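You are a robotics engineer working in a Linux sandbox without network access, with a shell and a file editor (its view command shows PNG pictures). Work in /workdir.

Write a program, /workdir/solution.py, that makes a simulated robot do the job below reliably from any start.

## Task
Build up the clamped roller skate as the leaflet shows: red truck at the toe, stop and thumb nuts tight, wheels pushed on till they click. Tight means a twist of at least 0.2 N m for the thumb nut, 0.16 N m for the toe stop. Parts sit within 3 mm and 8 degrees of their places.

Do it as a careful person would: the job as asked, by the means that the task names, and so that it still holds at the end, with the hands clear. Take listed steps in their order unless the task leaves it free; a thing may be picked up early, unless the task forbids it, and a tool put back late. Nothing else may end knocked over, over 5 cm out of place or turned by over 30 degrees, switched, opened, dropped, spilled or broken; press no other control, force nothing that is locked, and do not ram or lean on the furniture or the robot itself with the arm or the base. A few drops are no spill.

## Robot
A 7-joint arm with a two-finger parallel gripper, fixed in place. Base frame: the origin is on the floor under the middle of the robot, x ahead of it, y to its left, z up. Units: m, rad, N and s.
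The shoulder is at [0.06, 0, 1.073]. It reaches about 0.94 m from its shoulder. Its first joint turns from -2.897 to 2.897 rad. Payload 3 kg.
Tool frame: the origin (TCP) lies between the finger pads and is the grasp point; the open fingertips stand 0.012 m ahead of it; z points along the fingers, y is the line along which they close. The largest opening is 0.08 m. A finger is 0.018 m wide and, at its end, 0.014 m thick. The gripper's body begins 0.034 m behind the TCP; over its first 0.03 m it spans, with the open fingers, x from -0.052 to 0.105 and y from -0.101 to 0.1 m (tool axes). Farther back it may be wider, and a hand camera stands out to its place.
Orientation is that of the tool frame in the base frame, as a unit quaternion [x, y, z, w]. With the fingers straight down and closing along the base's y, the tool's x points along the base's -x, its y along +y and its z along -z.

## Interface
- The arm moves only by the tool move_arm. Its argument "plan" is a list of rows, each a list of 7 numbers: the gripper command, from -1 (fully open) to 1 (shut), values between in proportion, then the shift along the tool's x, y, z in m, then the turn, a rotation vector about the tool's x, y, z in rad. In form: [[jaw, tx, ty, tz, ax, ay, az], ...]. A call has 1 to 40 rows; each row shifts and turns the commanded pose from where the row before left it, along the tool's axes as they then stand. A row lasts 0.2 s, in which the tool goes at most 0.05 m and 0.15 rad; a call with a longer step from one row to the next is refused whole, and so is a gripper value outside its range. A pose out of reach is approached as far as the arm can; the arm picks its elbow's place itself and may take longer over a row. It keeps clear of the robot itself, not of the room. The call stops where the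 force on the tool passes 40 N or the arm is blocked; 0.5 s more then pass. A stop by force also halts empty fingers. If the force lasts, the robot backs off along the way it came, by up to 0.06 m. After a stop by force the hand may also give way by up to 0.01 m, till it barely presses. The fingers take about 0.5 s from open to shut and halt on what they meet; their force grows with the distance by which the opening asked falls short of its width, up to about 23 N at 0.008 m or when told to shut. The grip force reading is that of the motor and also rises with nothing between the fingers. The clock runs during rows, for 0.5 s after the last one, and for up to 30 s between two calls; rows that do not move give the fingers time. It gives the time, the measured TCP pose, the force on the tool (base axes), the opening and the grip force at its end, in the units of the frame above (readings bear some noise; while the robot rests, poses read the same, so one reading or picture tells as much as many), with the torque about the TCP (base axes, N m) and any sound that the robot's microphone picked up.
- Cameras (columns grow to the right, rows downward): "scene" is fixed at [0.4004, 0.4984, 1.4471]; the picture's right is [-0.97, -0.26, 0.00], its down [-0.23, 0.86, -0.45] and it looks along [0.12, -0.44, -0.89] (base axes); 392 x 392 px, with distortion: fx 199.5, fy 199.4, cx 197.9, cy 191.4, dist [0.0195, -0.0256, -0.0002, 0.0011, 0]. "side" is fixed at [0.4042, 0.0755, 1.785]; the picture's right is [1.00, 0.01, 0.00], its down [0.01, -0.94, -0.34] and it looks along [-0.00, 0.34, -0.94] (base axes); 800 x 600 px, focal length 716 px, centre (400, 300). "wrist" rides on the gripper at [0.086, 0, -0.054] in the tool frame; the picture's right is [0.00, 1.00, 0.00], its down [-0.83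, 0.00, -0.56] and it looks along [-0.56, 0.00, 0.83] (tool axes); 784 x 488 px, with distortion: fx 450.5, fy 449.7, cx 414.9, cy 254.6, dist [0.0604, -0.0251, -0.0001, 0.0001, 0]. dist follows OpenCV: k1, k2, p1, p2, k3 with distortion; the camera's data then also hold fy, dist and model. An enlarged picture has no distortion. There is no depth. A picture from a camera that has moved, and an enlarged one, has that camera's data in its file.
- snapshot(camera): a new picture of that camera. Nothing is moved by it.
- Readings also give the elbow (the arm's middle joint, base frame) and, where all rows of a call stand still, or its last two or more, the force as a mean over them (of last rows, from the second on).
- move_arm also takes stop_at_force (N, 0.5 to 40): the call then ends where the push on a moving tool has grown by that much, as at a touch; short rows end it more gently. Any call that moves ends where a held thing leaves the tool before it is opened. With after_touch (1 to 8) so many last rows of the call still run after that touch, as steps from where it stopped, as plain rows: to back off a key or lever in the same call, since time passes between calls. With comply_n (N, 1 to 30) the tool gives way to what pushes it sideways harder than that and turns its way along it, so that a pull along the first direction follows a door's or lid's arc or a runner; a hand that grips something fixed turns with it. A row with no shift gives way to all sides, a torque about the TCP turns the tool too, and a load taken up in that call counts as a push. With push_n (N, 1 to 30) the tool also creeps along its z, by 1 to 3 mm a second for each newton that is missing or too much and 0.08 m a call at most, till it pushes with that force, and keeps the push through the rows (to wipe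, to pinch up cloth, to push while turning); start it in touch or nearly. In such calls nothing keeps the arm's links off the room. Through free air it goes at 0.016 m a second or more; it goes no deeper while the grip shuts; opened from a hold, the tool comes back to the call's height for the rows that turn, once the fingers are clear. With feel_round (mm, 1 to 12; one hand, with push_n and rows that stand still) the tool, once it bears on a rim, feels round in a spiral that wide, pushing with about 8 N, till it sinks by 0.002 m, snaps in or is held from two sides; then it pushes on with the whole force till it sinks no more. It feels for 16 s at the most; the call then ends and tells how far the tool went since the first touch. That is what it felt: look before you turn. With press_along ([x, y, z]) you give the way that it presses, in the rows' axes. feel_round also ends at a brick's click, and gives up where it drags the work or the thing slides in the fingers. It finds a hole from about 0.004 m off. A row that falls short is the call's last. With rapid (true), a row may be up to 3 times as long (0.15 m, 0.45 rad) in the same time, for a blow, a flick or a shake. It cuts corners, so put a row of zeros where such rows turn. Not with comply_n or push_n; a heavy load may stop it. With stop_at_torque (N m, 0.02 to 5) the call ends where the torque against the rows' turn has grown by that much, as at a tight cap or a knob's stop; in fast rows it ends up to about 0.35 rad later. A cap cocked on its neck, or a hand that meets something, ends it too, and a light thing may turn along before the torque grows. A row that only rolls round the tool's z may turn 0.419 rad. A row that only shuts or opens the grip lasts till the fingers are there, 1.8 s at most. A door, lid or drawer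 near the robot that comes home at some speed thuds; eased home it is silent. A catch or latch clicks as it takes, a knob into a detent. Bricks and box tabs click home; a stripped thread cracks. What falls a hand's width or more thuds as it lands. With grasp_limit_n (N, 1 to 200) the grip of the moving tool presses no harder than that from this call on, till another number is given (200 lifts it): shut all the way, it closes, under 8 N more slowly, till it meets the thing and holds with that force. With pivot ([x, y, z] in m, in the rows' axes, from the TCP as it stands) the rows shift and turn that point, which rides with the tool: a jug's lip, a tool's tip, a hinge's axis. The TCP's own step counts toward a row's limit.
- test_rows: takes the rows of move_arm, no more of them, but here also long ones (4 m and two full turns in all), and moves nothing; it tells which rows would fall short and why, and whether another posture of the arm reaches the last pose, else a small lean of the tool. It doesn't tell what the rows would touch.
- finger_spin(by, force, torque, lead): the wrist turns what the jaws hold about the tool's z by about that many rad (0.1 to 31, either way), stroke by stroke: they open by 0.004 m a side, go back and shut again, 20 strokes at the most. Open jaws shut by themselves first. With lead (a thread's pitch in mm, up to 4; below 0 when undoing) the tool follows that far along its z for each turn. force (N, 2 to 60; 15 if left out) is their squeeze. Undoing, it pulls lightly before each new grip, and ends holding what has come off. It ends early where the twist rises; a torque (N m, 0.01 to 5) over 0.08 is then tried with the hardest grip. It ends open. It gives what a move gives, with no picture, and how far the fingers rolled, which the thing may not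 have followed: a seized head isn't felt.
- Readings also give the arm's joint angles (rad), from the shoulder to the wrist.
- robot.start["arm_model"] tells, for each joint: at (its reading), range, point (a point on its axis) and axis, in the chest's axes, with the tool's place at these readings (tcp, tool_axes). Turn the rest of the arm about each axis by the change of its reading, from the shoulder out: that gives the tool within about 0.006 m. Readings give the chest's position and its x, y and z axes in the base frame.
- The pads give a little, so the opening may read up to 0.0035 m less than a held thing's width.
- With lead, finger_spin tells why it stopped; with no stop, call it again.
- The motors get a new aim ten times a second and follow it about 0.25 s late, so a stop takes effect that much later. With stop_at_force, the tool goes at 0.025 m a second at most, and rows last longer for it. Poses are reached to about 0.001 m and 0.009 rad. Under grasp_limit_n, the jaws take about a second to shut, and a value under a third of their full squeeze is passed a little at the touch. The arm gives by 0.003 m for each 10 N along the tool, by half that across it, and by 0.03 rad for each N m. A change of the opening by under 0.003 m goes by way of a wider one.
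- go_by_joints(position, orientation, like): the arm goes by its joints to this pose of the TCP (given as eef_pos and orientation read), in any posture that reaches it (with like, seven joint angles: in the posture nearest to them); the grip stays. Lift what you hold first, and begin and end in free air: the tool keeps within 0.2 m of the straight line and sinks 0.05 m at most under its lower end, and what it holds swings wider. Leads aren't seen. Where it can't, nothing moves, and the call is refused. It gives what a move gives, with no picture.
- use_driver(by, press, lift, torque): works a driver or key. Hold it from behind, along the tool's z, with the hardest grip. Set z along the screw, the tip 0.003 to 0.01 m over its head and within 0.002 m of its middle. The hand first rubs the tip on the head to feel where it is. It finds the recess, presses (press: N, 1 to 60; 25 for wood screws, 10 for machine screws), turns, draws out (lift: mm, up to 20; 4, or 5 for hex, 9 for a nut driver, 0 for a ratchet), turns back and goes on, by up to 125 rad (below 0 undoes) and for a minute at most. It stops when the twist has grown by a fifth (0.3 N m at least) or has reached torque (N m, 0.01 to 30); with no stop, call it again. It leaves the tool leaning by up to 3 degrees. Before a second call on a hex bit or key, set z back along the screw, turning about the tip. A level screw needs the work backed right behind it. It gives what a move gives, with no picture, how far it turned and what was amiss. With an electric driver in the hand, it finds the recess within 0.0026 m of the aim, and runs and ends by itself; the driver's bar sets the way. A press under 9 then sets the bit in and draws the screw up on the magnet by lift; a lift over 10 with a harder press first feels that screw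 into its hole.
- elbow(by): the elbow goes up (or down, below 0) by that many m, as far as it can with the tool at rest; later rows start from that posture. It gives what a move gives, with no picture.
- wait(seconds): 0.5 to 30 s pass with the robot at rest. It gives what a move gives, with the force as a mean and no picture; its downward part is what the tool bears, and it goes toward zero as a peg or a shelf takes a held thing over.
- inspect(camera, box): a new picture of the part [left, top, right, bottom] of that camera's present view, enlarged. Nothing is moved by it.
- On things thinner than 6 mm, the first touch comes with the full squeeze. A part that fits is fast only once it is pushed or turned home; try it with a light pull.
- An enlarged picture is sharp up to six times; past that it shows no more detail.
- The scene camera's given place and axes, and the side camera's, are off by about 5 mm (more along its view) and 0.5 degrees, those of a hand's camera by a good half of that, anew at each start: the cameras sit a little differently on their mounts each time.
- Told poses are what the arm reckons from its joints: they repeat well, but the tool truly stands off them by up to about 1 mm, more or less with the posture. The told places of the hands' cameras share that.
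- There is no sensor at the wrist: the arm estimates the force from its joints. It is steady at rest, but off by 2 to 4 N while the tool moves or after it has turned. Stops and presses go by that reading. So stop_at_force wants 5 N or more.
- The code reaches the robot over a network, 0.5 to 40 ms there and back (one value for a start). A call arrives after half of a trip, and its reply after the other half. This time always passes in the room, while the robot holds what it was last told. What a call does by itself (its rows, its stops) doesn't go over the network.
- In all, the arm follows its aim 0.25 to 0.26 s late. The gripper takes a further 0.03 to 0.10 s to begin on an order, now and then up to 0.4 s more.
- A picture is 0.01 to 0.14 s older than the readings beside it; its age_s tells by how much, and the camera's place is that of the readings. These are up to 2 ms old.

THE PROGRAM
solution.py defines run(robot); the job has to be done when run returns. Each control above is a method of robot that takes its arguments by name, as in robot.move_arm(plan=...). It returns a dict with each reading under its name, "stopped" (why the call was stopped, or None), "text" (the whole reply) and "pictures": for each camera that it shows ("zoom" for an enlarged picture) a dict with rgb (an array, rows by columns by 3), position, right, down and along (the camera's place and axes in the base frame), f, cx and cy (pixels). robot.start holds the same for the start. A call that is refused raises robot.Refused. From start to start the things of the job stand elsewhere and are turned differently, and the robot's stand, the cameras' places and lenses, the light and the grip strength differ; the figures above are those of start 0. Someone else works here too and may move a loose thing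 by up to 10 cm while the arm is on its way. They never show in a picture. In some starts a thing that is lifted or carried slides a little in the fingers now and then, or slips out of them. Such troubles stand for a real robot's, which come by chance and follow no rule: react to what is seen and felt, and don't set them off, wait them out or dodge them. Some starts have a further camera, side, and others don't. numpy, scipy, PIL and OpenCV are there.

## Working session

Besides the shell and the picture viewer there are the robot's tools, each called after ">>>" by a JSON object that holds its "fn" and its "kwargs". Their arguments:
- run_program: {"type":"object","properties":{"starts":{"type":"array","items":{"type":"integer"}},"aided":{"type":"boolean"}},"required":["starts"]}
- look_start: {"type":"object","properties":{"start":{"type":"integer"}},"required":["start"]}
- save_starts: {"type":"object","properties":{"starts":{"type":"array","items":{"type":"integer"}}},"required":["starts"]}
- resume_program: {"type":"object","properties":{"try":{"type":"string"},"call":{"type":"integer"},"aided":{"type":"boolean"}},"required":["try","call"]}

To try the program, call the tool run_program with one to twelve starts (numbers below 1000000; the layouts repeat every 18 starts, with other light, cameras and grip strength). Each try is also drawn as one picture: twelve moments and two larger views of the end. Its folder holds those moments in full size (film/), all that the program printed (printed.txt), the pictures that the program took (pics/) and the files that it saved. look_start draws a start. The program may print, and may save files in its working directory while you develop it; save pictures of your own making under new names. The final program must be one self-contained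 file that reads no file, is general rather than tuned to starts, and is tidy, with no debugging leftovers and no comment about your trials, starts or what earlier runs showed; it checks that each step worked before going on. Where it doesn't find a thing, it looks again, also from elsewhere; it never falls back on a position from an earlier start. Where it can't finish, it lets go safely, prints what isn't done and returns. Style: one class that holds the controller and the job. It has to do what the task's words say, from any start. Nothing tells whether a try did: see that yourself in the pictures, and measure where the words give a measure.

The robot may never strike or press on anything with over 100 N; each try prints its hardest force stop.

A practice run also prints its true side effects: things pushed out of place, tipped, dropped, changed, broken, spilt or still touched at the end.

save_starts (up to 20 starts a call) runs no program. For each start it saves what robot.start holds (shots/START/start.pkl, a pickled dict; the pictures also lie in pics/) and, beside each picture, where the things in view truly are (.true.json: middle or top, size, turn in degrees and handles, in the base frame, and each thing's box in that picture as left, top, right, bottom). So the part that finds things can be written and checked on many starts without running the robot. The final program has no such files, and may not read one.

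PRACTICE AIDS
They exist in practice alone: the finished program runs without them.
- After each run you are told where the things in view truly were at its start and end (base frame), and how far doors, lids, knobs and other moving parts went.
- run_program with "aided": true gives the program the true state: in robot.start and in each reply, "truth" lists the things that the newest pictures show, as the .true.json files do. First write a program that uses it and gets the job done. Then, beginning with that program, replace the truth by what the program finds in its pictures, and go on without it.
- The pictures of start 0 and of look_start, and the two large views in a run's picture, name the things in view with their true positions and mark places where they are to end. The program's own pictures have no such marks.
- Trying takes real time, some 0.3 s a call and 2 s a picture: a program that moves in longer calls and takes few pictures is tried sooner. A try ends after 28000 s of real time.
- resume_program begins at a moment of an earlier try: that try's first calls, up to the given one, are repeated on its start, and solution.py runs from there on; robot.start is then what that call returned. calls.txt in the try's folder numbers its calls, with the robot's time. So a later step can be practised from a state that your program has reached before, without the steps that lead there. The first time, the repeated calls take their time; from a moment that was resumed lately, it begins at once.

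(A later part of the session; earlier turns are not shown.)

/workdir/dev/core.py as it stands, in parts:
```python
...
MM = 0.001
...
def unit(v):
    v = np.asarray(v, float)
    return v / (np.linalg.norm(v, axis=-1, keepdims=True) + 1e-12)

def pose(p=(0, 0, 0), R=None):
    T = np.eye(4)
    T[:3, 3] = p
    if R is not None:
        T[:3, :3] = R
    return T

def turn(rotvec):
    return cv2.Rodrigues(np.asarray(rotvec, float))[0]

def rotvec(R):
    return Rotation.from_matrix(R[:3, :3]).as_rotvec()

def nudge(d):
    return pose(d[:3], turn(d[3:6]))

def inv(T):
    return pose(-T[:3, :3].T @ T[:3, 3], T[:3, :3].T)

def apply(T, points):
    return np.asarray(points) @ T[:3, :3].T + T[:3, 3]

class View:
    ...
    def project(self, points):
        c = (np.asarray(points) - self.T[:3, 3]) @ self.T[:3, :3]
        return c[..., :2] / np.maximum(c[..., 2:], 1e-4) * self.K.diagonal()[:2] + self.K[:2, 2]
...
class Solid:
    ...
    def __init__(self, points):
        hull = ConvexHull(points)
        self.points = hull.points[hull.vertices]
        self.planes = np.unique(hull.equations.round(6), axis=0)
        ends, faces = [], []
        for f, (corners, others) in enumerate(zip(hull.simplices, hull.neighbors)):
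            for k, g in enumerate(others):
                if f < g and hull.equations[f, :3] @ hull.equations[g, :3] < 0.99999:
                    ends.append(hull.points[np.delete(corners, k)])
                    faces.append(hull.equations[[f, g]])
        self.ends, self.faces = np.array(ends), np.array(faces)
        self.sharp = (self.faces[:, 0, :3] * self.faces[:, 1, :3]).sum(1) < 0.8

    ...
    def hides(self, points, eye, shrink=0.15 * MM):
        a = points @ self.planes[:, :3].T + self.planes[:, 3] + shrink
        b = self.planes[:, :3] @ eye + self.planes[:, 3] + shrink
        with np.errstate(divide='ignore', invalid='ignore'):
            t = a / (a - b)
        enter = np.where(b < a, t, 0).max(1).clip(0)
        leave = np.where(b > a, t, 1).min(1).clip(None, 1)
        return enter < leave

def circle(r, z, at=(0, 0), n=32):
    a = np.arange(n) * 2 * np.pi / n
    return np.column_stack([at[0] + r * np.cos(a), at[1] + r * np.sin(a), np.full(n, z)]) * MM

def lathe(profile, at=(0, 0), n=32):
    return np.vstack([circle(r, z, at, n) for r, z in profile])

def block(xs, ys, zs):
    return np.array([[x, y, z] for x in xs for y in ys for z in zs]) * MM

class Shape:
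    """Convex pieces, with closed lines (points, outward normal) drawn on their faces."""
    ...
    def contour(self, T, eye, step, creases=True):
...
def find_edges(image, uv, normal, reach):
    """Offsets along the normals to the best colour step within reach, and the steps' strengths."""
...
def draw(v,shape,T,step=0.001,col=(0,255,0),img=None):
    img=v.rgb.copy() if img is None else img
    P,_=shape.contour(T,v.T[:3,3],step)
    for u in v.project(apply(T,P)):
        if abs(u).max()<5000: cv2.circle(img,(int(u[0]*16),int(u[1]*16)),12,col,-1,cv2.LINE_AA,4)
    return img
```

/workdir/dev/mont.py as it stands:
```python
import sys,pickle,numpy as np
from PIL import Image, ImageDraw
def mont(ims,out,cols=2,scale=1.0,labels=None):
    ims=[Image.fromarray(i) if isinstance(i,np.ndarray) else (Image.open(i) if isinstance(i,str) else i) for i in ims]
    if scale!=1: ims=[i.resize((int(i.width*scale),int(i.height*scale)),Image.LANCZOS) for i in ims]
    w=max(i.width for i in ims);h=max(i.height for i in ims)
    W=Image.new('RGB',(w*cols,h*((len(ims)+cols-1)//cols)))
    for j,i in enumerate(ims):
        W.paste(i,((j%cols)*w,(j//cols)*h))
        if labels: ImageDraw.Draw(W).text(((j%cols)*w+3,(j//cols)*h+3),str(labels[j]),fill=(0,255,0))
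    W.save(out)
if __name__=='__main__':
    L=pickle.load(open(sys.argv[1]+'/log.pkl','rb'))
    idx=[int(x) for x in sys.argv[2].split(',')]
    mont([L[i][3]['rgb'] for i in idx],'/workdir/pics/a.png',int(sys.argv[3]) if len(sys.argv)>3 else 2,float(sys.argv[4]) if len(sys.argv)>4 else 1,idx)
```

View /workdir/pics/a.png

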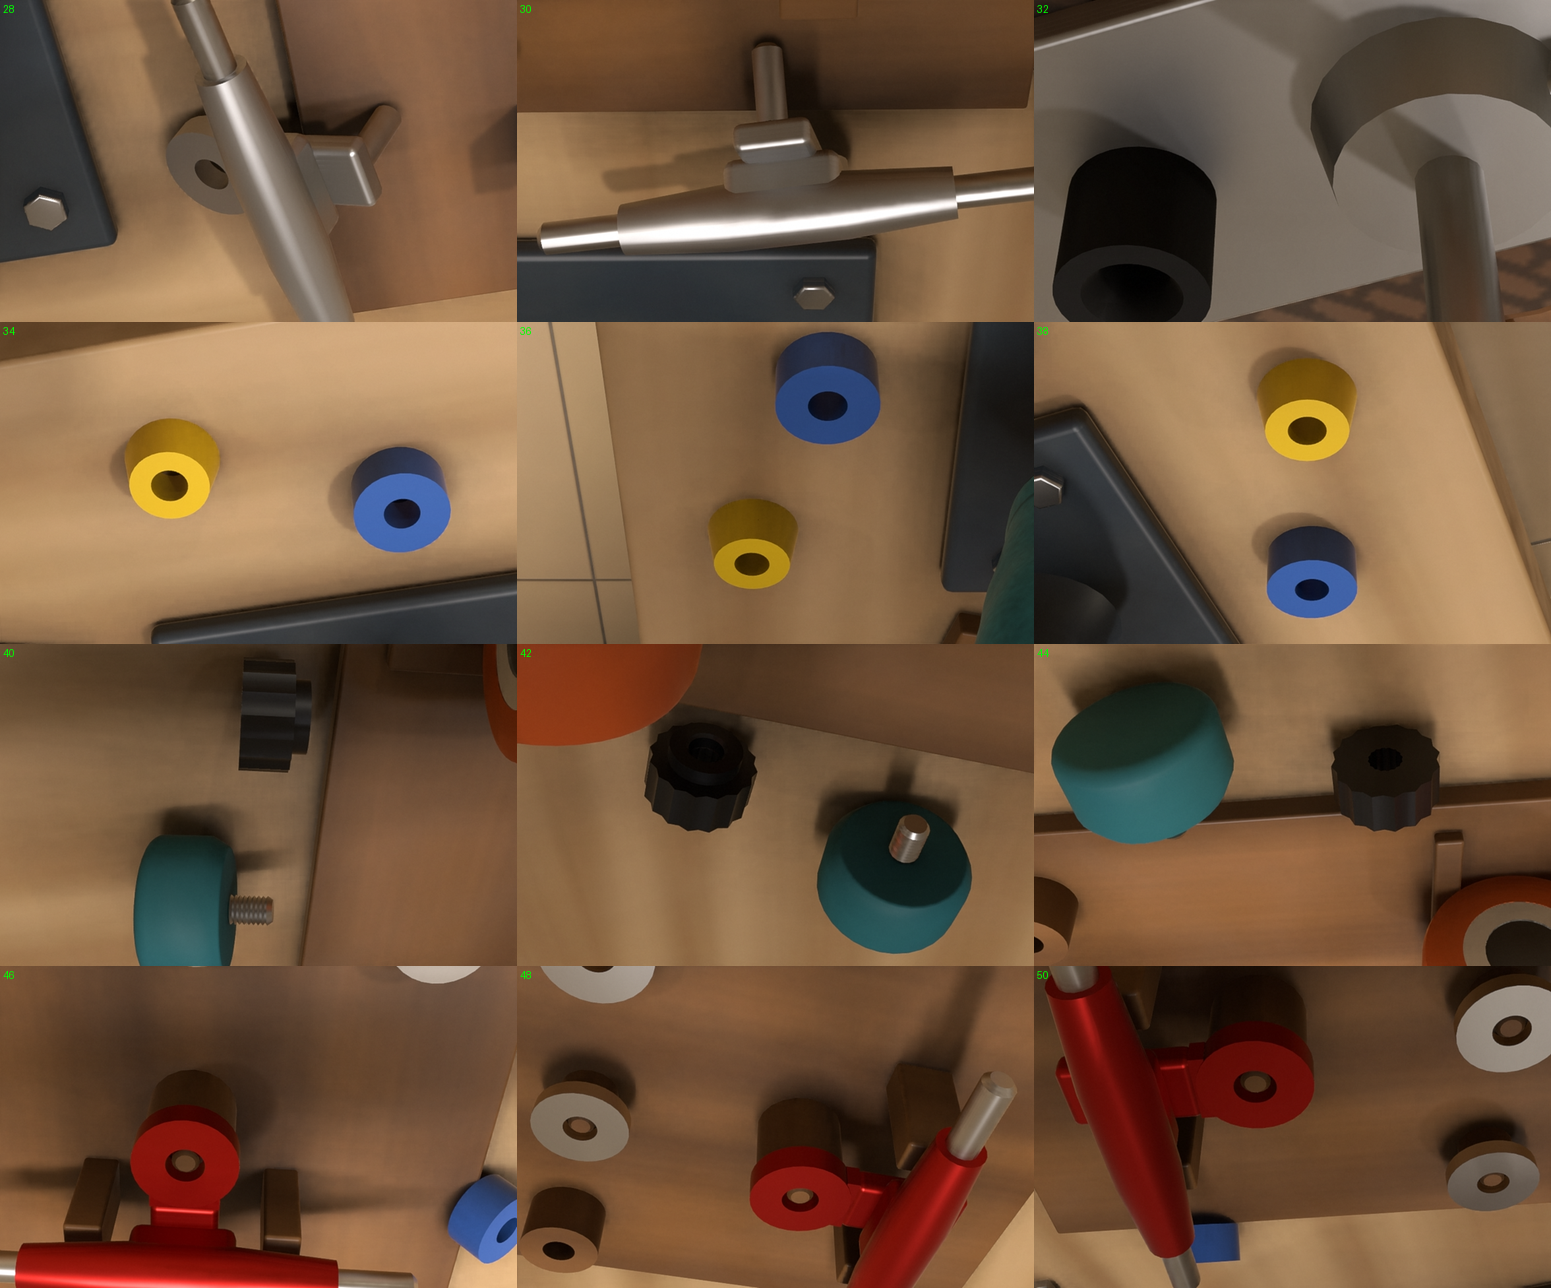

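```bash
cd /workdir; cat > dev/m2.py <<'E'
import sys,pickle; sys.path.insert(0,'/workdir/dev')
from core import *
from scipy.spatial import cKDTree
from mont import mont
L=pickle.load(open('runs/007_start0/log.pkl','rb')); L4=pickle.load(open('runs/004_start0/log.pkl','rb'))
mount,Ts=pickle.load(open('dev/m1.pkl','rb'))
def mk(l):
    v=View(l[3]); v.T=v.told@nudge(mount); v.img=cv2.GaussianBlur(v.rgb.astype(np.float32),(0,0),1.0); return v
def measure(make,par,T,V,reaches,cal=False,groups=None,fixpose=np.ones(6)*1e-6,step=.0007):
    names=list(par); q=np.array([par[k] for k in names],float); q0=q.copy()
    n=len(V); groups=groups or list(range(n)); ng=max(groups)+1
    x=np.zeros(12+6*ng); x[6:12]=mount
    prior=np.r_[fixpose,np.ones(6)*(1e-6 if cal else 1e6),np.tile([1/.4**2]*3+[1/.7**2]*3,ng)*.3]
    x0=x.copy()
    def place(x):
        for v,g in zip(V,groups): v.T=v.told@nudge(x[6:12])@nudge(x[12+6*g:18+6*g])
        return T@nudge(x[:6])
    for reach in reaches:
        S=make(**dict(zip(names,q))); Tn=place(x); obs=[]
        for v in V:
            P,t=S.contour(Tn,v.T[:3,3],step); W=apply(Tn,P); uv=v.project(W); d=unit(v.project(apply(Tn,P+t*1e-4))-uv); nn=d[:,::-1]*[1,-1]
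            sc=v.K[0,0]/np.linalg.norm(W.mean(0)-v.T[:3,3])*MM
            o,g=find_edges(v.img,uv,nn,max(2.5,reach*sc)); ok=(uv>8).all(1)&(uv<[776,480]).all(1)&(g>5)
            obs.append((P[ok],t[ok],nn[ok],(uv+nn*o[:,None])[ok],sc,np.minimum(g[ok]/25,1)))
        def f(x):
            Tn=place(x); return np.concatenate([((v.project(apply(Tn,P))-u)*nn).sum(1)/sc for v,(P,t,nn,u,sc,g) in zip(V,obs)])
        r=f(x); J=[(f(x+1e-6*e)-r)/1e-3 for e in np.eye(len(x))]
        Tn=place(x)
        for k in range(len(q)):
            S2=make(**dict(zip(names,q+0.1*np.eye(len(q))[k]))); col=[]
            for v,(P,t,nn,u,sc,g) in zip(V,obs):
                P2,t2=S2.contour(Tn,v.T[:3,3],0.0003); u1=v.project(apply(Tn,P)); u2=v.project(apply(Tn,P2))
                d2=unit(v.project(apply(Tn,P2+t2*1e-4))-u2); 
                dd,i=cKDTree(P2).query(P) if len(P) else (np.zeros(0),np.zeros(0,int)); n2=d2[i][:,::-1]*[1,-1]; dot=(n2*nn).sum(1)
                c=((u2[i]-u1)*n2).sum(1)*np.sign(dot)/sc/0.1; col.append(np.where((abs(c)<1.6)&(abs(dot)>.9),c,0))
            J.append(np.concatenate(col))
        J=np.array(J).T; w=np.concatenate([o[5] for o in obs])/(1+(r/(reach*.35))**2)**2
        pr=np.r_[prior,np.ones(len(q))*.3]
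        d=-np.linalg.solve(J.T@(J*w[:,None])+np.diag(pr)+np.diag(np.r_[np.zeros(len(x)),np.ones(len(q))*1.]),J.T@(w*r)+pr*np.r_[(x-x0)*1000,q-q0])
        x+=d[:len(x)]*MM; q+=d[len(x):]
    print('res',np.median(abs(r)).round(3),{k:float(round(a,2)) for k,a in zip(names,q)})
    Tn=place(x); print('pose',Tn[:3,3].round(4),np.degrees(rotvec(Tn)).round(2),'mount',(x[6:12]*1000).round(2),'view sd',(x[12:].reshape(-1,6).std(0)*1000).round(2))
    return make(**dict(zip(names,q))),Tn,x
def skate(kp,cx,bx,zs,zc,zb,zt,rs0,rs1,rc,rci,rb,rbi,rp,w0,w1,xh):
    P=[];M=[]
    for s in(-1,1):
        P+=[lathe([(rs0,0),(rs1,zs)],(s*kp,0)),lathe([(rp,zs),(rp,zt-1.2),(rp-1,zt)],(s*kp,0)),lathe([(rc,0),(rc,zc)],(s*cx,0))]
        M+=[(circle(rci,zc,(s*cx,0)),Z)]
    P+=[lathe([(rb+.5,0),(rb,zb)],(bx,0))]; M+=[(circle(rbi,zb,(bx,0)),Z)]
    o=[(xh,12),(xh+2,18),(xh+6,22),(xh+12,w0),(90,w1),(128,14),(134,9),(137,0)]
    P+=[np.array([(x,s*y,z) for x,y in o for s in(-1,1) for z in(0,-5)])*MM]
    return Shape(P,M)
if __name__=='__main__':
    ids=[i for i in range(27) if i%3]; V=[mk(L[i]) for i in ids]
    S,T,x=measure(skate,dict(kp=47,cx=87,bx=122,zs=10,zc=16,zb=19,zt=60.5,rs0=15.5,rs1=13.5,rc=9.5,rci=6,rb=13,rbi=5.5,rp=4,w0=24,w1=27.5,xh=-107),Ts@pose([0,0,.870]),V,[2.5,2,1.5,1,.8,.6,.6],True,[i//3 for i in ids],np.array([1e-6]*3+[1e6,1e6,1e-6]),.001)
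    pickle.dump((x[6:12],T),open('dev/m2.pkl','wb'))
    mont([draw(V[i],S,T) for i in (0,1,8,9)],'pics/a.png')
E
export OMP_NUM_THREADS=1 OPENBLAS_NUM_THREADS=1; time timeout 550 python3 dev/m2.py
```

```text
res 0.073 {'kp': 46.53, 'cx': 86.14, 'bx': 120.76, 'zs': 10.23, 'zc': 16.13, 'zb': 19.14, 'zt': 60.21, 'rs0': 15.78, 'rs1': 13.39, 'rc': 9.38, 'rci': 6.08, 'rb': 11.83, 'rbi': 5.66, 'rp': 3.95, 'w0': 23.35, 'w1': 27.1, 'xh': -106.44}
pose [0.4891 0.3786 0.8689] [ 0.   -0.   44.96] mount [-1.380e+00  3.600e-01  1.024e+01  4.800e+00 -3.380e+00 -1.000e-02] view sd [0.09 0.23 0.28 0.33 0.12 0.37]
real	3m37.063s
user	3m28.797s
sys	0m7.853s
```

```bash
cd /workdir; python3 - <<'E'
s=open('dev/core.py').read()
a=s.index("        a = points @ self.planes"); b=s.index("def circle")
s=s[:a]+'''        rays = unit(points - eye)
        near = np.linalg.norm(np.cross(rays, self.centre - eye), axis=1) < self.radius
        a = points[near] @ self.planes[:, :3].T + self.planes[:, 3] + shrink
        b = self.planes[:, :3] @ eye + self.planes[:, 3] + shrink
        with np.errstate(divide='ignore', invalid='ignore'):
            t = a / (a - b)
        near[near] = np.where(b < a, t, 0).max(1).clip(0) < np.where(b > a, t, 1).min(1).clip(None, 1)
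        return near

'''+s[b:]
s=s.replace("        self.planes = np.unique","        self.centre = (self.points.min(0) + self.points.max(0)) / 2\n        self.radius = np.linalg.norm(self.points - self.centre, axis=1).max()\n        self.planes = np.unique")
open('dev/core.py','w').write(s)
E
cat > dev/m3.py <<'E'
import sys; sys.path.insert(0,'/workdir/dev')
import m2
from m2 import *
ids=[i for i in range(27) if i%3]; V=[mk(L[i]) for i in ids]
mk_=lambda **k: skate(kp=47,cx=87,bx=122,zs=10.3,zc=16.3,zb=19.3,zt=60.8,rs0=16,rs1=13.5,rc=9.5,rci=6.1,rb=12,rbi=5.7,rp=4,w0=23.6,w1=27.4,xh=-107.5)
S,T,x=measure(mk_,{},Ts@pose([0,0,.870]),V,[2.5,2,1.5,1,.8,.6,.6],True,[i//3 for i in ids],np.array([1e-6]*3+[1e6,1e6,1e-6]),.001)
pickle.dump((x[6:12],T),open('dev/m2.pkl','wb'))
m2.mount=x[6:12]; ims=[draw(V[i],S,T) for i in (1,9)]
def frame(p,z,x=X):
    z=unit(z); y=unit(np.cross(z,x)); return pose(p,np.column_stack([np.cross(y,z),y,z]))
def go(make,par,T,ls,fix=1e-6):
    V=[mk(l) for l in ls]
    S,T,x=measure(make,par,T,V,[3,3,2,2,1.5,1,.8,.6,.5],fixpose=np.array([1e-6]*5+[fix]),step=.0005)
    return [draw(v,S,T) for v in V]
ring=lambda r0,r1,h,ri: Shape([lathe([(r0,0),(r1,h)])],[(circle(ri,h),Z),(circle(ri,0),-Z)])
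ims+=go(ring,dict(r0=11.5,r1=11.5,h=12,ri=4.5),pose([.369,.269,.740]),[L[34],L[36],L[38]],1)[:1]
ims+=go(ring,dict(r0=11.5,r1=9.5,h=12,ri=4.5),pose([.394,.217,.740]),[L[34],L[36],L[38]],1)[:1]
ims+=go(ring,dict(r0=12.5,r1=12.5,h=4,ri=4.5),pose([.666,.257,.758]),[L[48],L[50],L[45]],1)[:1]
a=np.radians(31); ax=np.array([np.sin(a),-np.cos(a),0])
nut=lambda r,h,rc,hc,ri: Shape([lathe([(r,hc),(r,h)]),lathe([(rc,0),(rc,hc)])],[(circle(ri,h),Z),(circle(ri,0),-Z)])
ims+=go(nut,dict(r=13,h=16,rc=8.5,hc=4,ri=4),frame(np.array([.621,.114,.753])-ax*.008,ax),[L[40],L[42],L[44],L4[12]],1)[:2]
def truck(rr,hr,ri,hx,hz,r0,r1,r2,l,ra,la,w,x0,x1,z1,zb,px,rp,pz,wy,wx):
    lie=lambda P: P[:,[0,2,1]]+np.array([hx,0,hz])*MM
    return Shape([lathe([(rr,0),(rr,hr)]),lie(lathe([(r2,-l),(r1,-l/2),(r0,0),(r1,l/2),(r2,l)],n=24)),lie(lathe([(ra-1,-la),(ra,1-la),(ra,la-1),(ra-1,la)],n=24)),
       block((10,x0),(-w,w),(0,hr)),block((x0,x1),(-w,w),(zb,z1)),block((hx-wx,hx+wx),(-wy,wy),(zb,hz)),lathe([(rp-1,pz),(rp,pz+1),(rp,zb)],(px,0),24)],[(circle(ri,hr),Z),(circle(ri,0),-Z)])
a=np.radians(30); e=np.array([np.cos(a),np.sin(a),0])
par=dict(rr=14,hr=6,ri=5,hx=28,hz=18,r0=8,r1=7.3,r2=5.5,l=40,ra=4,la=58,w=8,x0=16,x1=45,z1=9,zb=0,px=40,rp=4,pz=-18,wy=13,wx=5)
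ims+=go(truck,par,frame(np.array([.731,.295,.768])-e*.0155,Z,e),[L[46],L[48],L[50],L4[8],L4[10]])[1:]
mont(ims,'pics/a.png',3,.66)
E
export OMP_NUM_THREADS=1 OPENBLAS_NUM_THREADS=1; time timeout 550 python3 dev/m3.py
```

```text
res 0.073 {}
pose [0.4891 0.3786 0.8691] [ 0.   -0.   44.97] mount [-1.4   0.61  7.38  4.97 -3.36 -0.13] view sd [0.09 0.19 0.24 0.28 0.11 0.38]
res 0.031 {'r0': 11.88, 'r1': 12.02, 'h': 12.19, 'ri': 4.51}
pose [0.3694 0.2695 0.7388] [ 0.02 -0.05  0.  ] mount [-1.4   0.61  7.38  4.97 -3.36 -0.13] view sd [0.1  0.13 0.07 0.15 0.1  0.02]
res 0.024 {'r0': 11.96, 'r1': 9.84, 'h': 12.11, 'ri': 4.51}
pose [0.3949 0.2175 0.7389] [-0.08  0.07  0.  ] mount [-1.4   0.61  7.38  4.97 -3.36 -0.13] view sd [0.12 0.11 0.07 0.11 0.12 0.01]
res 0.035 {'r0': 11.54, 'r1': 12.86, 'h': 6.08, 'ri': 4.47}
pose [0.6662 0.257  0.7562] [ 0.07 -0.14 -0.  ] mount [-1.4   0.61  7.38  4.97 -3.36 -0.13] view sd [0.02 0.1  0.06 0.06 0.01 0.01]
res 0.093 {'r': 13.18, 'h': 15.96, 'rc': 8.99, 'hc': 3.97, 'ri': 4.16}
pose [0.6172 0.1214 0.7529] [87.62 24.16 24.16] mount [-1.4   0.61  7.38  4.97 -3.36 -0.13] view sd [0.26 0.14 0.03 0.09 0.13 0.01]
res 0.055 {'rr': 13.52, 'hr': 6.99, 'ri': 4.91, 'hx': 26.98, 'hz': 17.82, 'r0': 8.17, 'r1': 7.78, 'r2': 6.15, 'l': 39.95, 'ra': 4.02, 'la': 58.7, 'w': 8.76, 'x0': 14.96, 'x1': 43.98, 'z1': 7.02, 'zb': 0.93, 'px': 40.04, 'rp': 3.26, 'pz': -18.23, 'wy': 13.86, 'wx': 4.23}
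pose [0.7179 0.2875 0.7678] [ 0.21 -0.33 30.31] mount [-1.4   0.61  7.38  4.97 -3.36 -0.13] view sd [0.1  0.17 0.13 0.09 0.09 0.17]
real	1m14.283s
user	1m11.294s
sys	0m2.620s
```

View /workdir/pics/a.png

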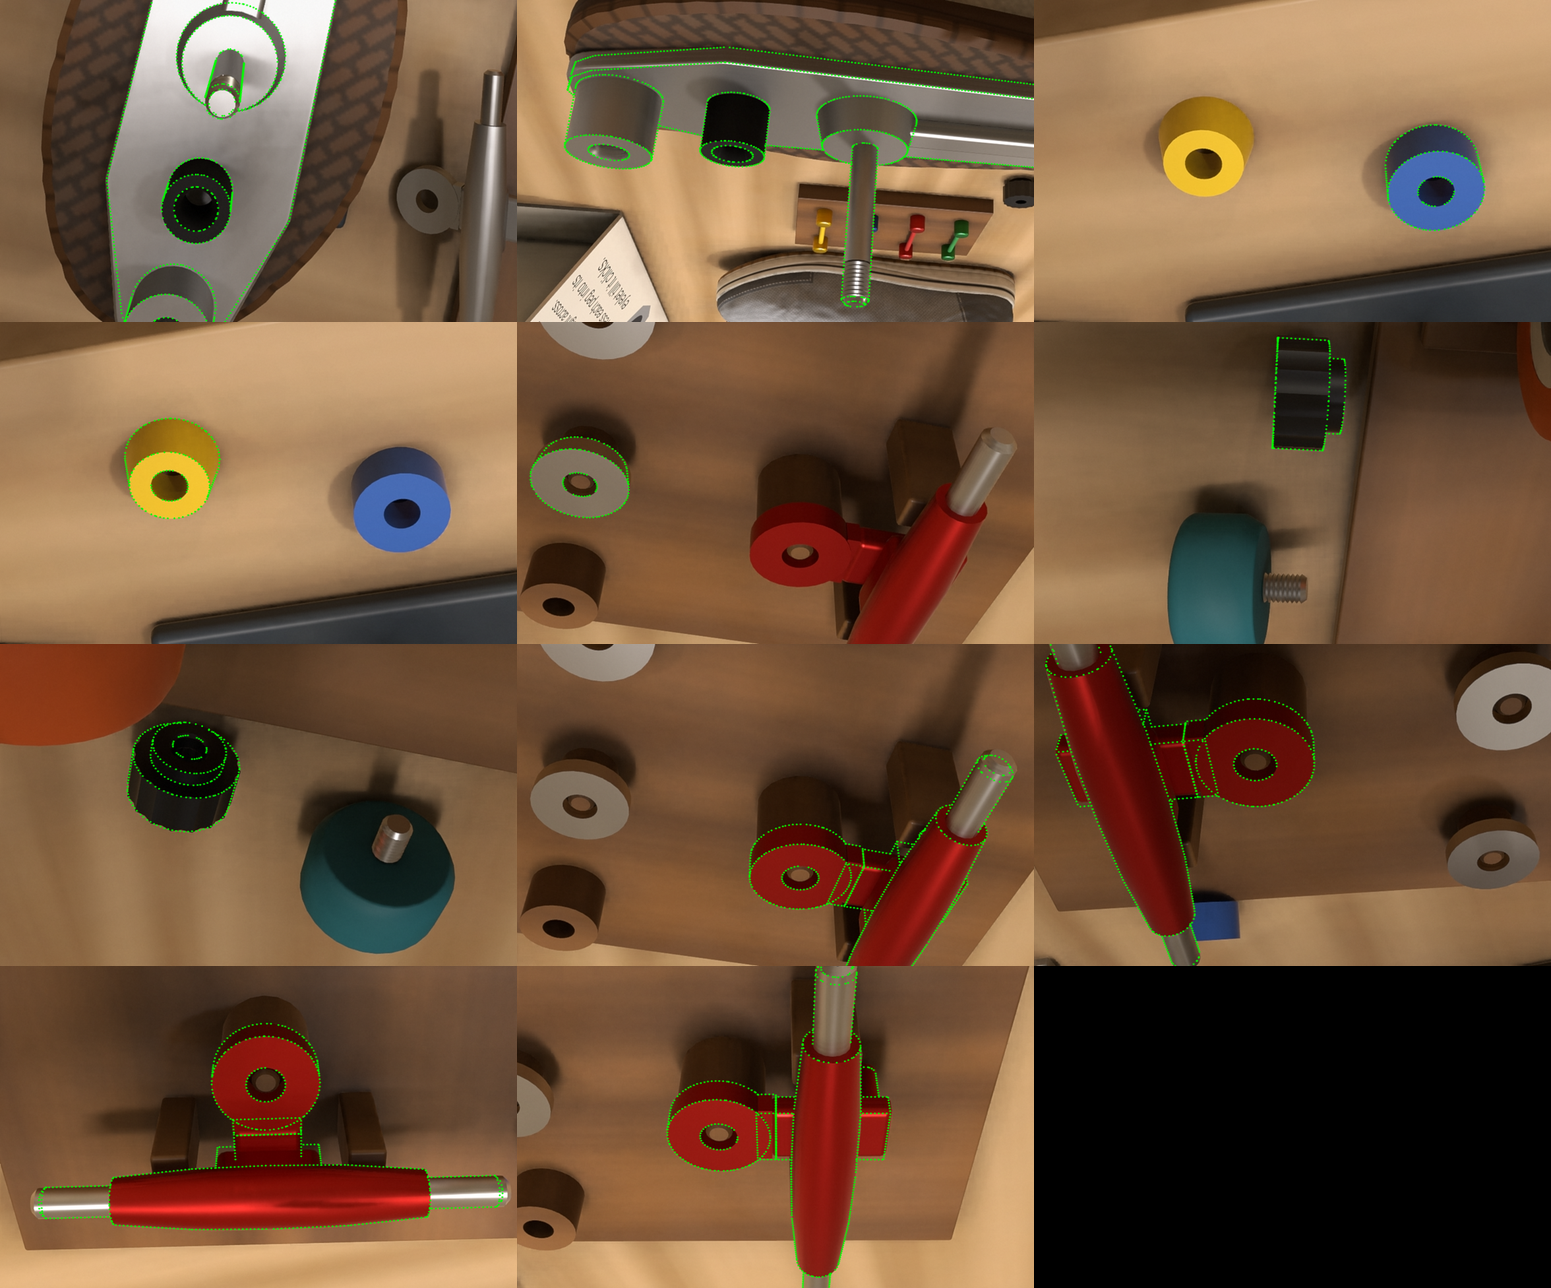

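```bash
cd /workdir; cat > dev/lib1.py <<'E'
import pickle,time
def down(yaw,pitch=0.0,roll=0.0):
    c,s=np.cos(yaw),np.sin(yaw)
    return np.array([[-c,-s,0],[-s,c,0],[0,0,-1.]])@turn([0,pitch,0])@turn([roll,0,0])
class Arm:
    def __init__(s,robot):
        s.r=robot; s.jaw=-1; s.log=[]; s.take(robot.start)
        m=robot.start.get('arm_model') or pickle.load(open('/workdir/shots/0/start.pkl','rb'))['arm_model']; s.m={k:np.array(v) for k,v in m.items()}
        s.base=np.array([0,0,1.073])
    def take(s,r):
        s.last=r; s.T=pose(r['eef_pos'],Rotation.from_quat(r['orientation']).as_matrix()); return r
    def fk(s,q):
        m=s.m; T=np.eye(4); A=[];P=[]
        for i in range(7):
            A.append(T[:3,:3]@m['axis'][i]); P.append(apply(T,m['point'][i]))
            R=turn(m['axis'][i]*(q[i]-m['at'][i])); T=T@pose(m['point'][i]-R@m['point'][i],R)
        T=T@pose(m['tcp'],m['tool_axes'].T); J=np.r_[np.cross(A,T[:3,3]-np.array(P)).T,np.array(A).T]; T[:3,3]+=s.base
        return T,J
    def ik(s,T):
        a=np.arctan2(T[1,3],T[0,3]-.06); yaw=np.arctan2(-T[1,0],-T[0,0]); q7=(a-yaw+3.65+.28)%(2*np.pi)-3.65-.28
        q=np.array([a,.3,0,1.9,0,1,q7]); W=np.array([1,1,.05,1,1,1,1])
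        for i in range(60):
            F,J=s.fk(q); e=np.r_[T[:3,3]-F[:3,3],rotvec(T[:3,:3]@F[:3,:3].T)]
            q=np.clip(q+np.clip(W*(J.T@np.linalg.solve((J*W)@J.T+1e-4*np.eye(6),e)),-.3,.3),*s.m['range'].T)
        return q,np.abs(e).max()
    def hop(s,T):
        q,e=s.ik(T); t=s.last['time_s']
        r=s.take(s.r.go_by_joints(position=T[:3,3].tolist(),orientation=Rotation.from_matrix(T[:3,:3]).as_quat().tolist(),like=q.tolist()))
        print('hop',round(e,4),np.round(np.array(r['joint angles'])-q,2),s.err(T),round(r['time_s']-t,1),r['stopped']); return r
    def err(s,T): return np.r_[(s.T[:3,3]-T[:3,3])*1000,rotvec(inv(T)@s.T)*1000].round(1)
    def go(s,T,step=.04,tag=None,**k):
        rv=rotvec(inv(s.T)@T); d=T[:3,3]-s.T[:3,3]
        n=int(max(1,np.ceil(np.linalg.norm(d)/step),np.ceil(np.linalg.norm(rv)/.12)))
        rows=[[float(x) for x in [s.jaw,*((s.T[:3,:3]@turn(rv*i/n)).T@d/n),*(rv/n)]] for i in range(n)]
        r=s.take(s.r.move_arm(plan=rows,**k))
        if tag: print(tag,s.err(T),r['contact_force'],r['finger_gap'],r['stopped'],s.extra(r))
        return r
    def extra(s,r): return [l for l in r['text'].split('\n') if l.split(':')[0] not in ('time_s','eef_pos','orientation','contact_force','moment','finger_gap','grip_force','joint angles','elbow','chest position','chest axes',"joints allow a turn about the tool's z of")]
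    def grip(s,w,**k):
        s.jaw=1-w/0.04; r=s.take(s.r.move_arm(plan=[[s.jaw,0,0,0,0,0,0]],**k)); print('grip',w,r['finger_gap'],r['grip_force'],r['contact_force'],s.extra(r))
    def snap(s,tag='',cam='wrist'):
        r=s.r.snapshot(camera=cam); pic=r['pictures'][cam]; s.log.append((tag,s.T,None,pic,r.get('truth'))); s.save(); return pic
    def zoom(s,box,tag='',cam='wrist'):
        r=s.r.inspect(camera=cam,box=[int(b) for b in box]); pic=r['pictures']['zoom']; s.log.append((tag,s.T,None,pic,r.get('truth'))); s.save(); return pic
    def save(s): pickle.dump(s.log,open('log.pkl','wb'))
    def up(s,z=1.0): T=s.T.copy(); T[2,3]=z; s.go(T)
    def over(s,T,z=1.0): T=T.copy(); T[2,3]=z; s.hop(T)
E
cat > dev/e1.py <<'E'
def run(robot):
    a=Arm(robot)
    S=pose([.4891,.3786,.8700],turn([0,0,np.radians(45)])); y=np.radians(45)
    a.hop(pose([.35,.3,1.05],down(y)))
    print(a.last['text'])
    for w in (.08,.04,0.02):
        a.grip(w); a.zoom([115,300,415,488]); a.zoom([415,300,715,488])
    def pick(p,yaw,w):
        T=pose(p,down(yaw)); a.over(T); a.grip(w); a.go(pose([0,0,.03])@T,tag='near'); a.go(T,tag='near2',stop_at_force=8); a.grip(0); a.up()
    def put(xy,z0,z1,yaw,w):
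        T=pose(apply(S,[xy[0],xy[1],z0]),down(yaw)); a.over(T); a.go(T,tag='hover'); a.go(T,tag='hover2'); a.zoom([265,300,565,488])
        T=pose(apply(S,[xy[0],xy[1],z1]),down(yaw)); a.go(T,tag='insert',stop_at_force=8)
        if w: a.grip(w); a.up(); 
    tip=.011
    pick([.6662,.257,.758+tip],0.5,.04); put((.047,0),.066+tip,.018+tip,y,.036)
    pick([.3694,.2695,.742+tip],y+1.57,.04); put((.047,0),.066+tip,.018+tip,y,.036)
    k=pose([.7179,.2875,.7687],turn([0,0,np.radians(30.2)]))
    pick(apply(k,[.027,.017,.018+.005]),np.radians(120.2),.03); put((.074,.017),.066+.023,.026+.023,y+1.5708,.026)
    pick([.3949,.2175,.742+tip],y+1.57,.04); put((.047,0),.066+tip,.035+tip,y,.036)
    pick([.638,.304,.758+tip],0.5,.04); put((.047,0),.066+tip,.045+tip,y,.036)
    pick([.182,.555,.745+tip],1.3,.04); put((.047,0),.071+tip,.048+tip,y,0)
    a.zoom([265,300,565,488])
    for i in range(4):
        r=a.take(robot.finger_spin(by=25,force=15,torque=0.3,lead=1.25)); print(a.extra(r),r['stopped'],r['eef_pos'],r['finger_gap'],r['time_s'],r['joint angles'][6])
        a.zoom([265,300,565,488])
    a.up()
    pick([.519,.218,.776],np.radians(-60),.075)
    T=pose(apply(S,[.074,-.085,.0443]),down(y-1.5708)); a.over(T); a.go(T,tag='hover'); a.go(T,tag='hover');  a.zoom([215,240,615,488])
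    a.go(pose(apply(S,[.074,-.05,.0443]),down(y-1.5708)),tag='push',stop_at_force=30); a.zoom([215,240,615,488])
    a.grip(.075); a.up(); a.snap()
E
cat dev/core.py dev/lib1.py dev/e1.py > solution.py
```

```text
(no output)
```

>>> {"fn": "run_program", "kwargs": {"starts": [0]}}

```text
start 0: the program ran to its end; ended at 329 s after 111 calls; force stops 3, the hardest at 81 N; side effects: none; picture: runs/008_start0/film.png
truly, at the start (base frame, m): cushion washer middle [0.4, 0.502, 0.76], turned -45.0 degrees; blue barrel cushion middle [0.369, 0.269, 0.746], turned 153.0 degrees; silver skate truck middle [0.485, 0.531, 0.757], turned 54.0 degrees; yellow cone cushion middle [0.439, 0.668, 0.752], turned -169.0 degrees; cushion washer middle [0.361, 0.541, 0.76], turned -45.0 degrees; cushion washer middle [0.638, 0.304, 0.76], turned -60.0 degrees; blue barrel cushion middle [0.698, 0.381, 0.752], turned -86.0 degrees; red skate truck middle [0.731, 0.295, 0.771], turned -60.0 degrees; yellow cone cushion middle [0.394, 0.217, 0.746], turned -32.0 degrees; cushion washer middle [0.666, 0.257, 0.76], turned -60.0 degrees; thumb nut middle [0.182, 0.555, 0.748], turned -36.0 degrees; skate wheel middle [0.23, 0.466, 0.776], turned 45.0 degrees; skate wheel middle [0.286, 0.409, 0.776], turned 45.0 degrees; thumb nut middle [0.621, 0.114, 0.753], turned 31.0 degrees; skate wheel middle [0.519, 0.218, 0.776], turned 30.0 degrees; skate wheel middle [0.56, 0.149, 0.776], turned 30.0 degrees
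truly, at the end (base frame, m): cushion washer middle [0.4, 0.502, 0.76], turned -45.0 degrees; blue barrel cushion middle [0.369, 0.269, 0.746], turned 153.0 degrees; silver skate truck middle [0.485, 0.531, 0.757], turned 54.0 degrees; yellow cone cushion middle [0.439, 0.668, 0.752], turned -169.0 degrees; cushion washer middle [0.361, 0.541, 0.76], turned -45.0 degrees; cushion washer middle [0.522, 0.411, 0.896], turned -18.0 degrees; blue barrel cushion middle [0.698, 0.381, 0.752], turned -85.0 degrees; red skate truck middle [0.532, 0.423, 0.891], turned -43.0 degrees; yellow cone cushion middle [0.394, 0.217, 0.746], turned -32.0 degrees; cushion washer middle [0.522, 0.411, 0.882], turned -42.0 degrees; thumb nut middle [0.522, 0.412, 0.928], turned -65.0 degrees; skate wheel middle [0.23, 0.466, 0.776], turned 45.0 degrees; skate wheel middle [0.286, 0.409, 0.776], turned 45.0 degrees; thumb nut middle [0.621, 0.114, 0.753], turned 31.0 degrees; skate wheel middle [0.519, 0.217, 0.776], turned 30.0 degrees; skate wheel middle [0.56, 0.149, 0.776], turned 30.0 degrees
 the commanded pose now lies on the row's line, as far along as the tool got ['stops so far: 3, the hardest at 81 N', "stopped in row 1: the force on the tool changed by as much as was asked; the commanded pose now lies on the row's line, as far along as the tool got"]
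['mean force: [3.26, -4.65, 4.52]', 'stops so far: 3, the hardest at 81 N', 'fingers rolled: 17.628', 'strokes: 7'] None [0.522, 0.4116, 0.9403] 0.0396 165.2 1.868
['mean force: [3.86, -2.03, 3.2]', 'stops so far: 3, the hardest at 81 N', 'fingers rolled: 15.533', 'strokes: 6'] None [0.5215, 0.4122, 0.9376] 0.0404 224.9 1.724
['mean force: [-2.28, 0.37, -2.15]', 'stops so far: 3, the hardest at 81 N', 'fingers rolled: 8.046', 'strokes: 6', 'stopped: the twist at the wrist rose to the torque asked for'] the twist at the wrist rose to the torque asked for [0.5219, 0.412, 0.9363] 0.0402 280.6 -0.543
['mean force: [-2.21, 2.41, -2.25]', 'stops so far: 3, the hardest at 81 N', 'fingers rolled: 3.176', 'strokes: 4', 'stopped: the twist at the wrist rose to the torque asked for'] the twist at the wrist rose to the torque asked for [0.5217, 0.4113, 0.9366] 0.0402 307.9 -0.515
hop 0.0 [-0.15 -0.    0.14  0.    0.01 -0.   -0.01] [-0.3 -0.4 -0.3 -2.5  3.7  4.5] 3.7 None
grip 0.075 0.075 0.1 [3.6, -4.1, 3.5] ['mean force: [3.77, -4.12, 3.32]', 'stops so far: 3, the hardest at 81 N']
near [ 0.8 -1.2  0.4  3.7  2.5 -7.2] [6.2, -4.7, 4.0] 0.075 None ['stops so far: 3, the hardest at 81 N']
near2 [ 1.2 -0.7 29.5  1.5 10.7 -8.9] [-0.9, -0.8, 3.4] 0.075 stopped in row 1: the force on the tool changed by as much as was asked; the commanded pose now lies on the row's line, as far along as the tool got ['stops so far: 3, the hardest at 81 N', "stopped in row 1: the force on the tool changed by as much as was asked; the commanded pose now lies on the row's line, as far along as the tool got"]
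grip 0 0.0 17.4 [0.0, 1.2, 21.2] ['mean force: [-1.82, 0.33, 15.7]', 'stops so far: 3, the hardest at 81 N']
hop 0.0 [-0.01 -0.    0.01  0.   -0.   -0.    0.01] [ 0.2 -0.   0.   0.8  1.8  3.1] 1.8 None
hover [ 0.2  0.2  0.2  2.2 -5.2 -4. ] [-1.6, 0.9, 0.6] 0.0 None ['stops so far: 3, the hardest at 81 N']
hover [ 0.1  0.1 -0.1 -2.9  3.4 -4. ] [-1.1, -0.5, 1.1] 0.0 None ['stops so far: 3, the hardest at 81 N']
push [ 9.9 -9.2  3.4 -8.9 -0.6 15.7] [18.3, -13.8, 4.8] 0.0 None ['stops so far: 3, the hardest at 81 N']
grip 0.075 0.0748 0.0 [0.6, 1.0, 0.6] ['mean force: [0.61, 0.67, 0.61]', 'stops so far: 3, the hardest at 81 N']
```

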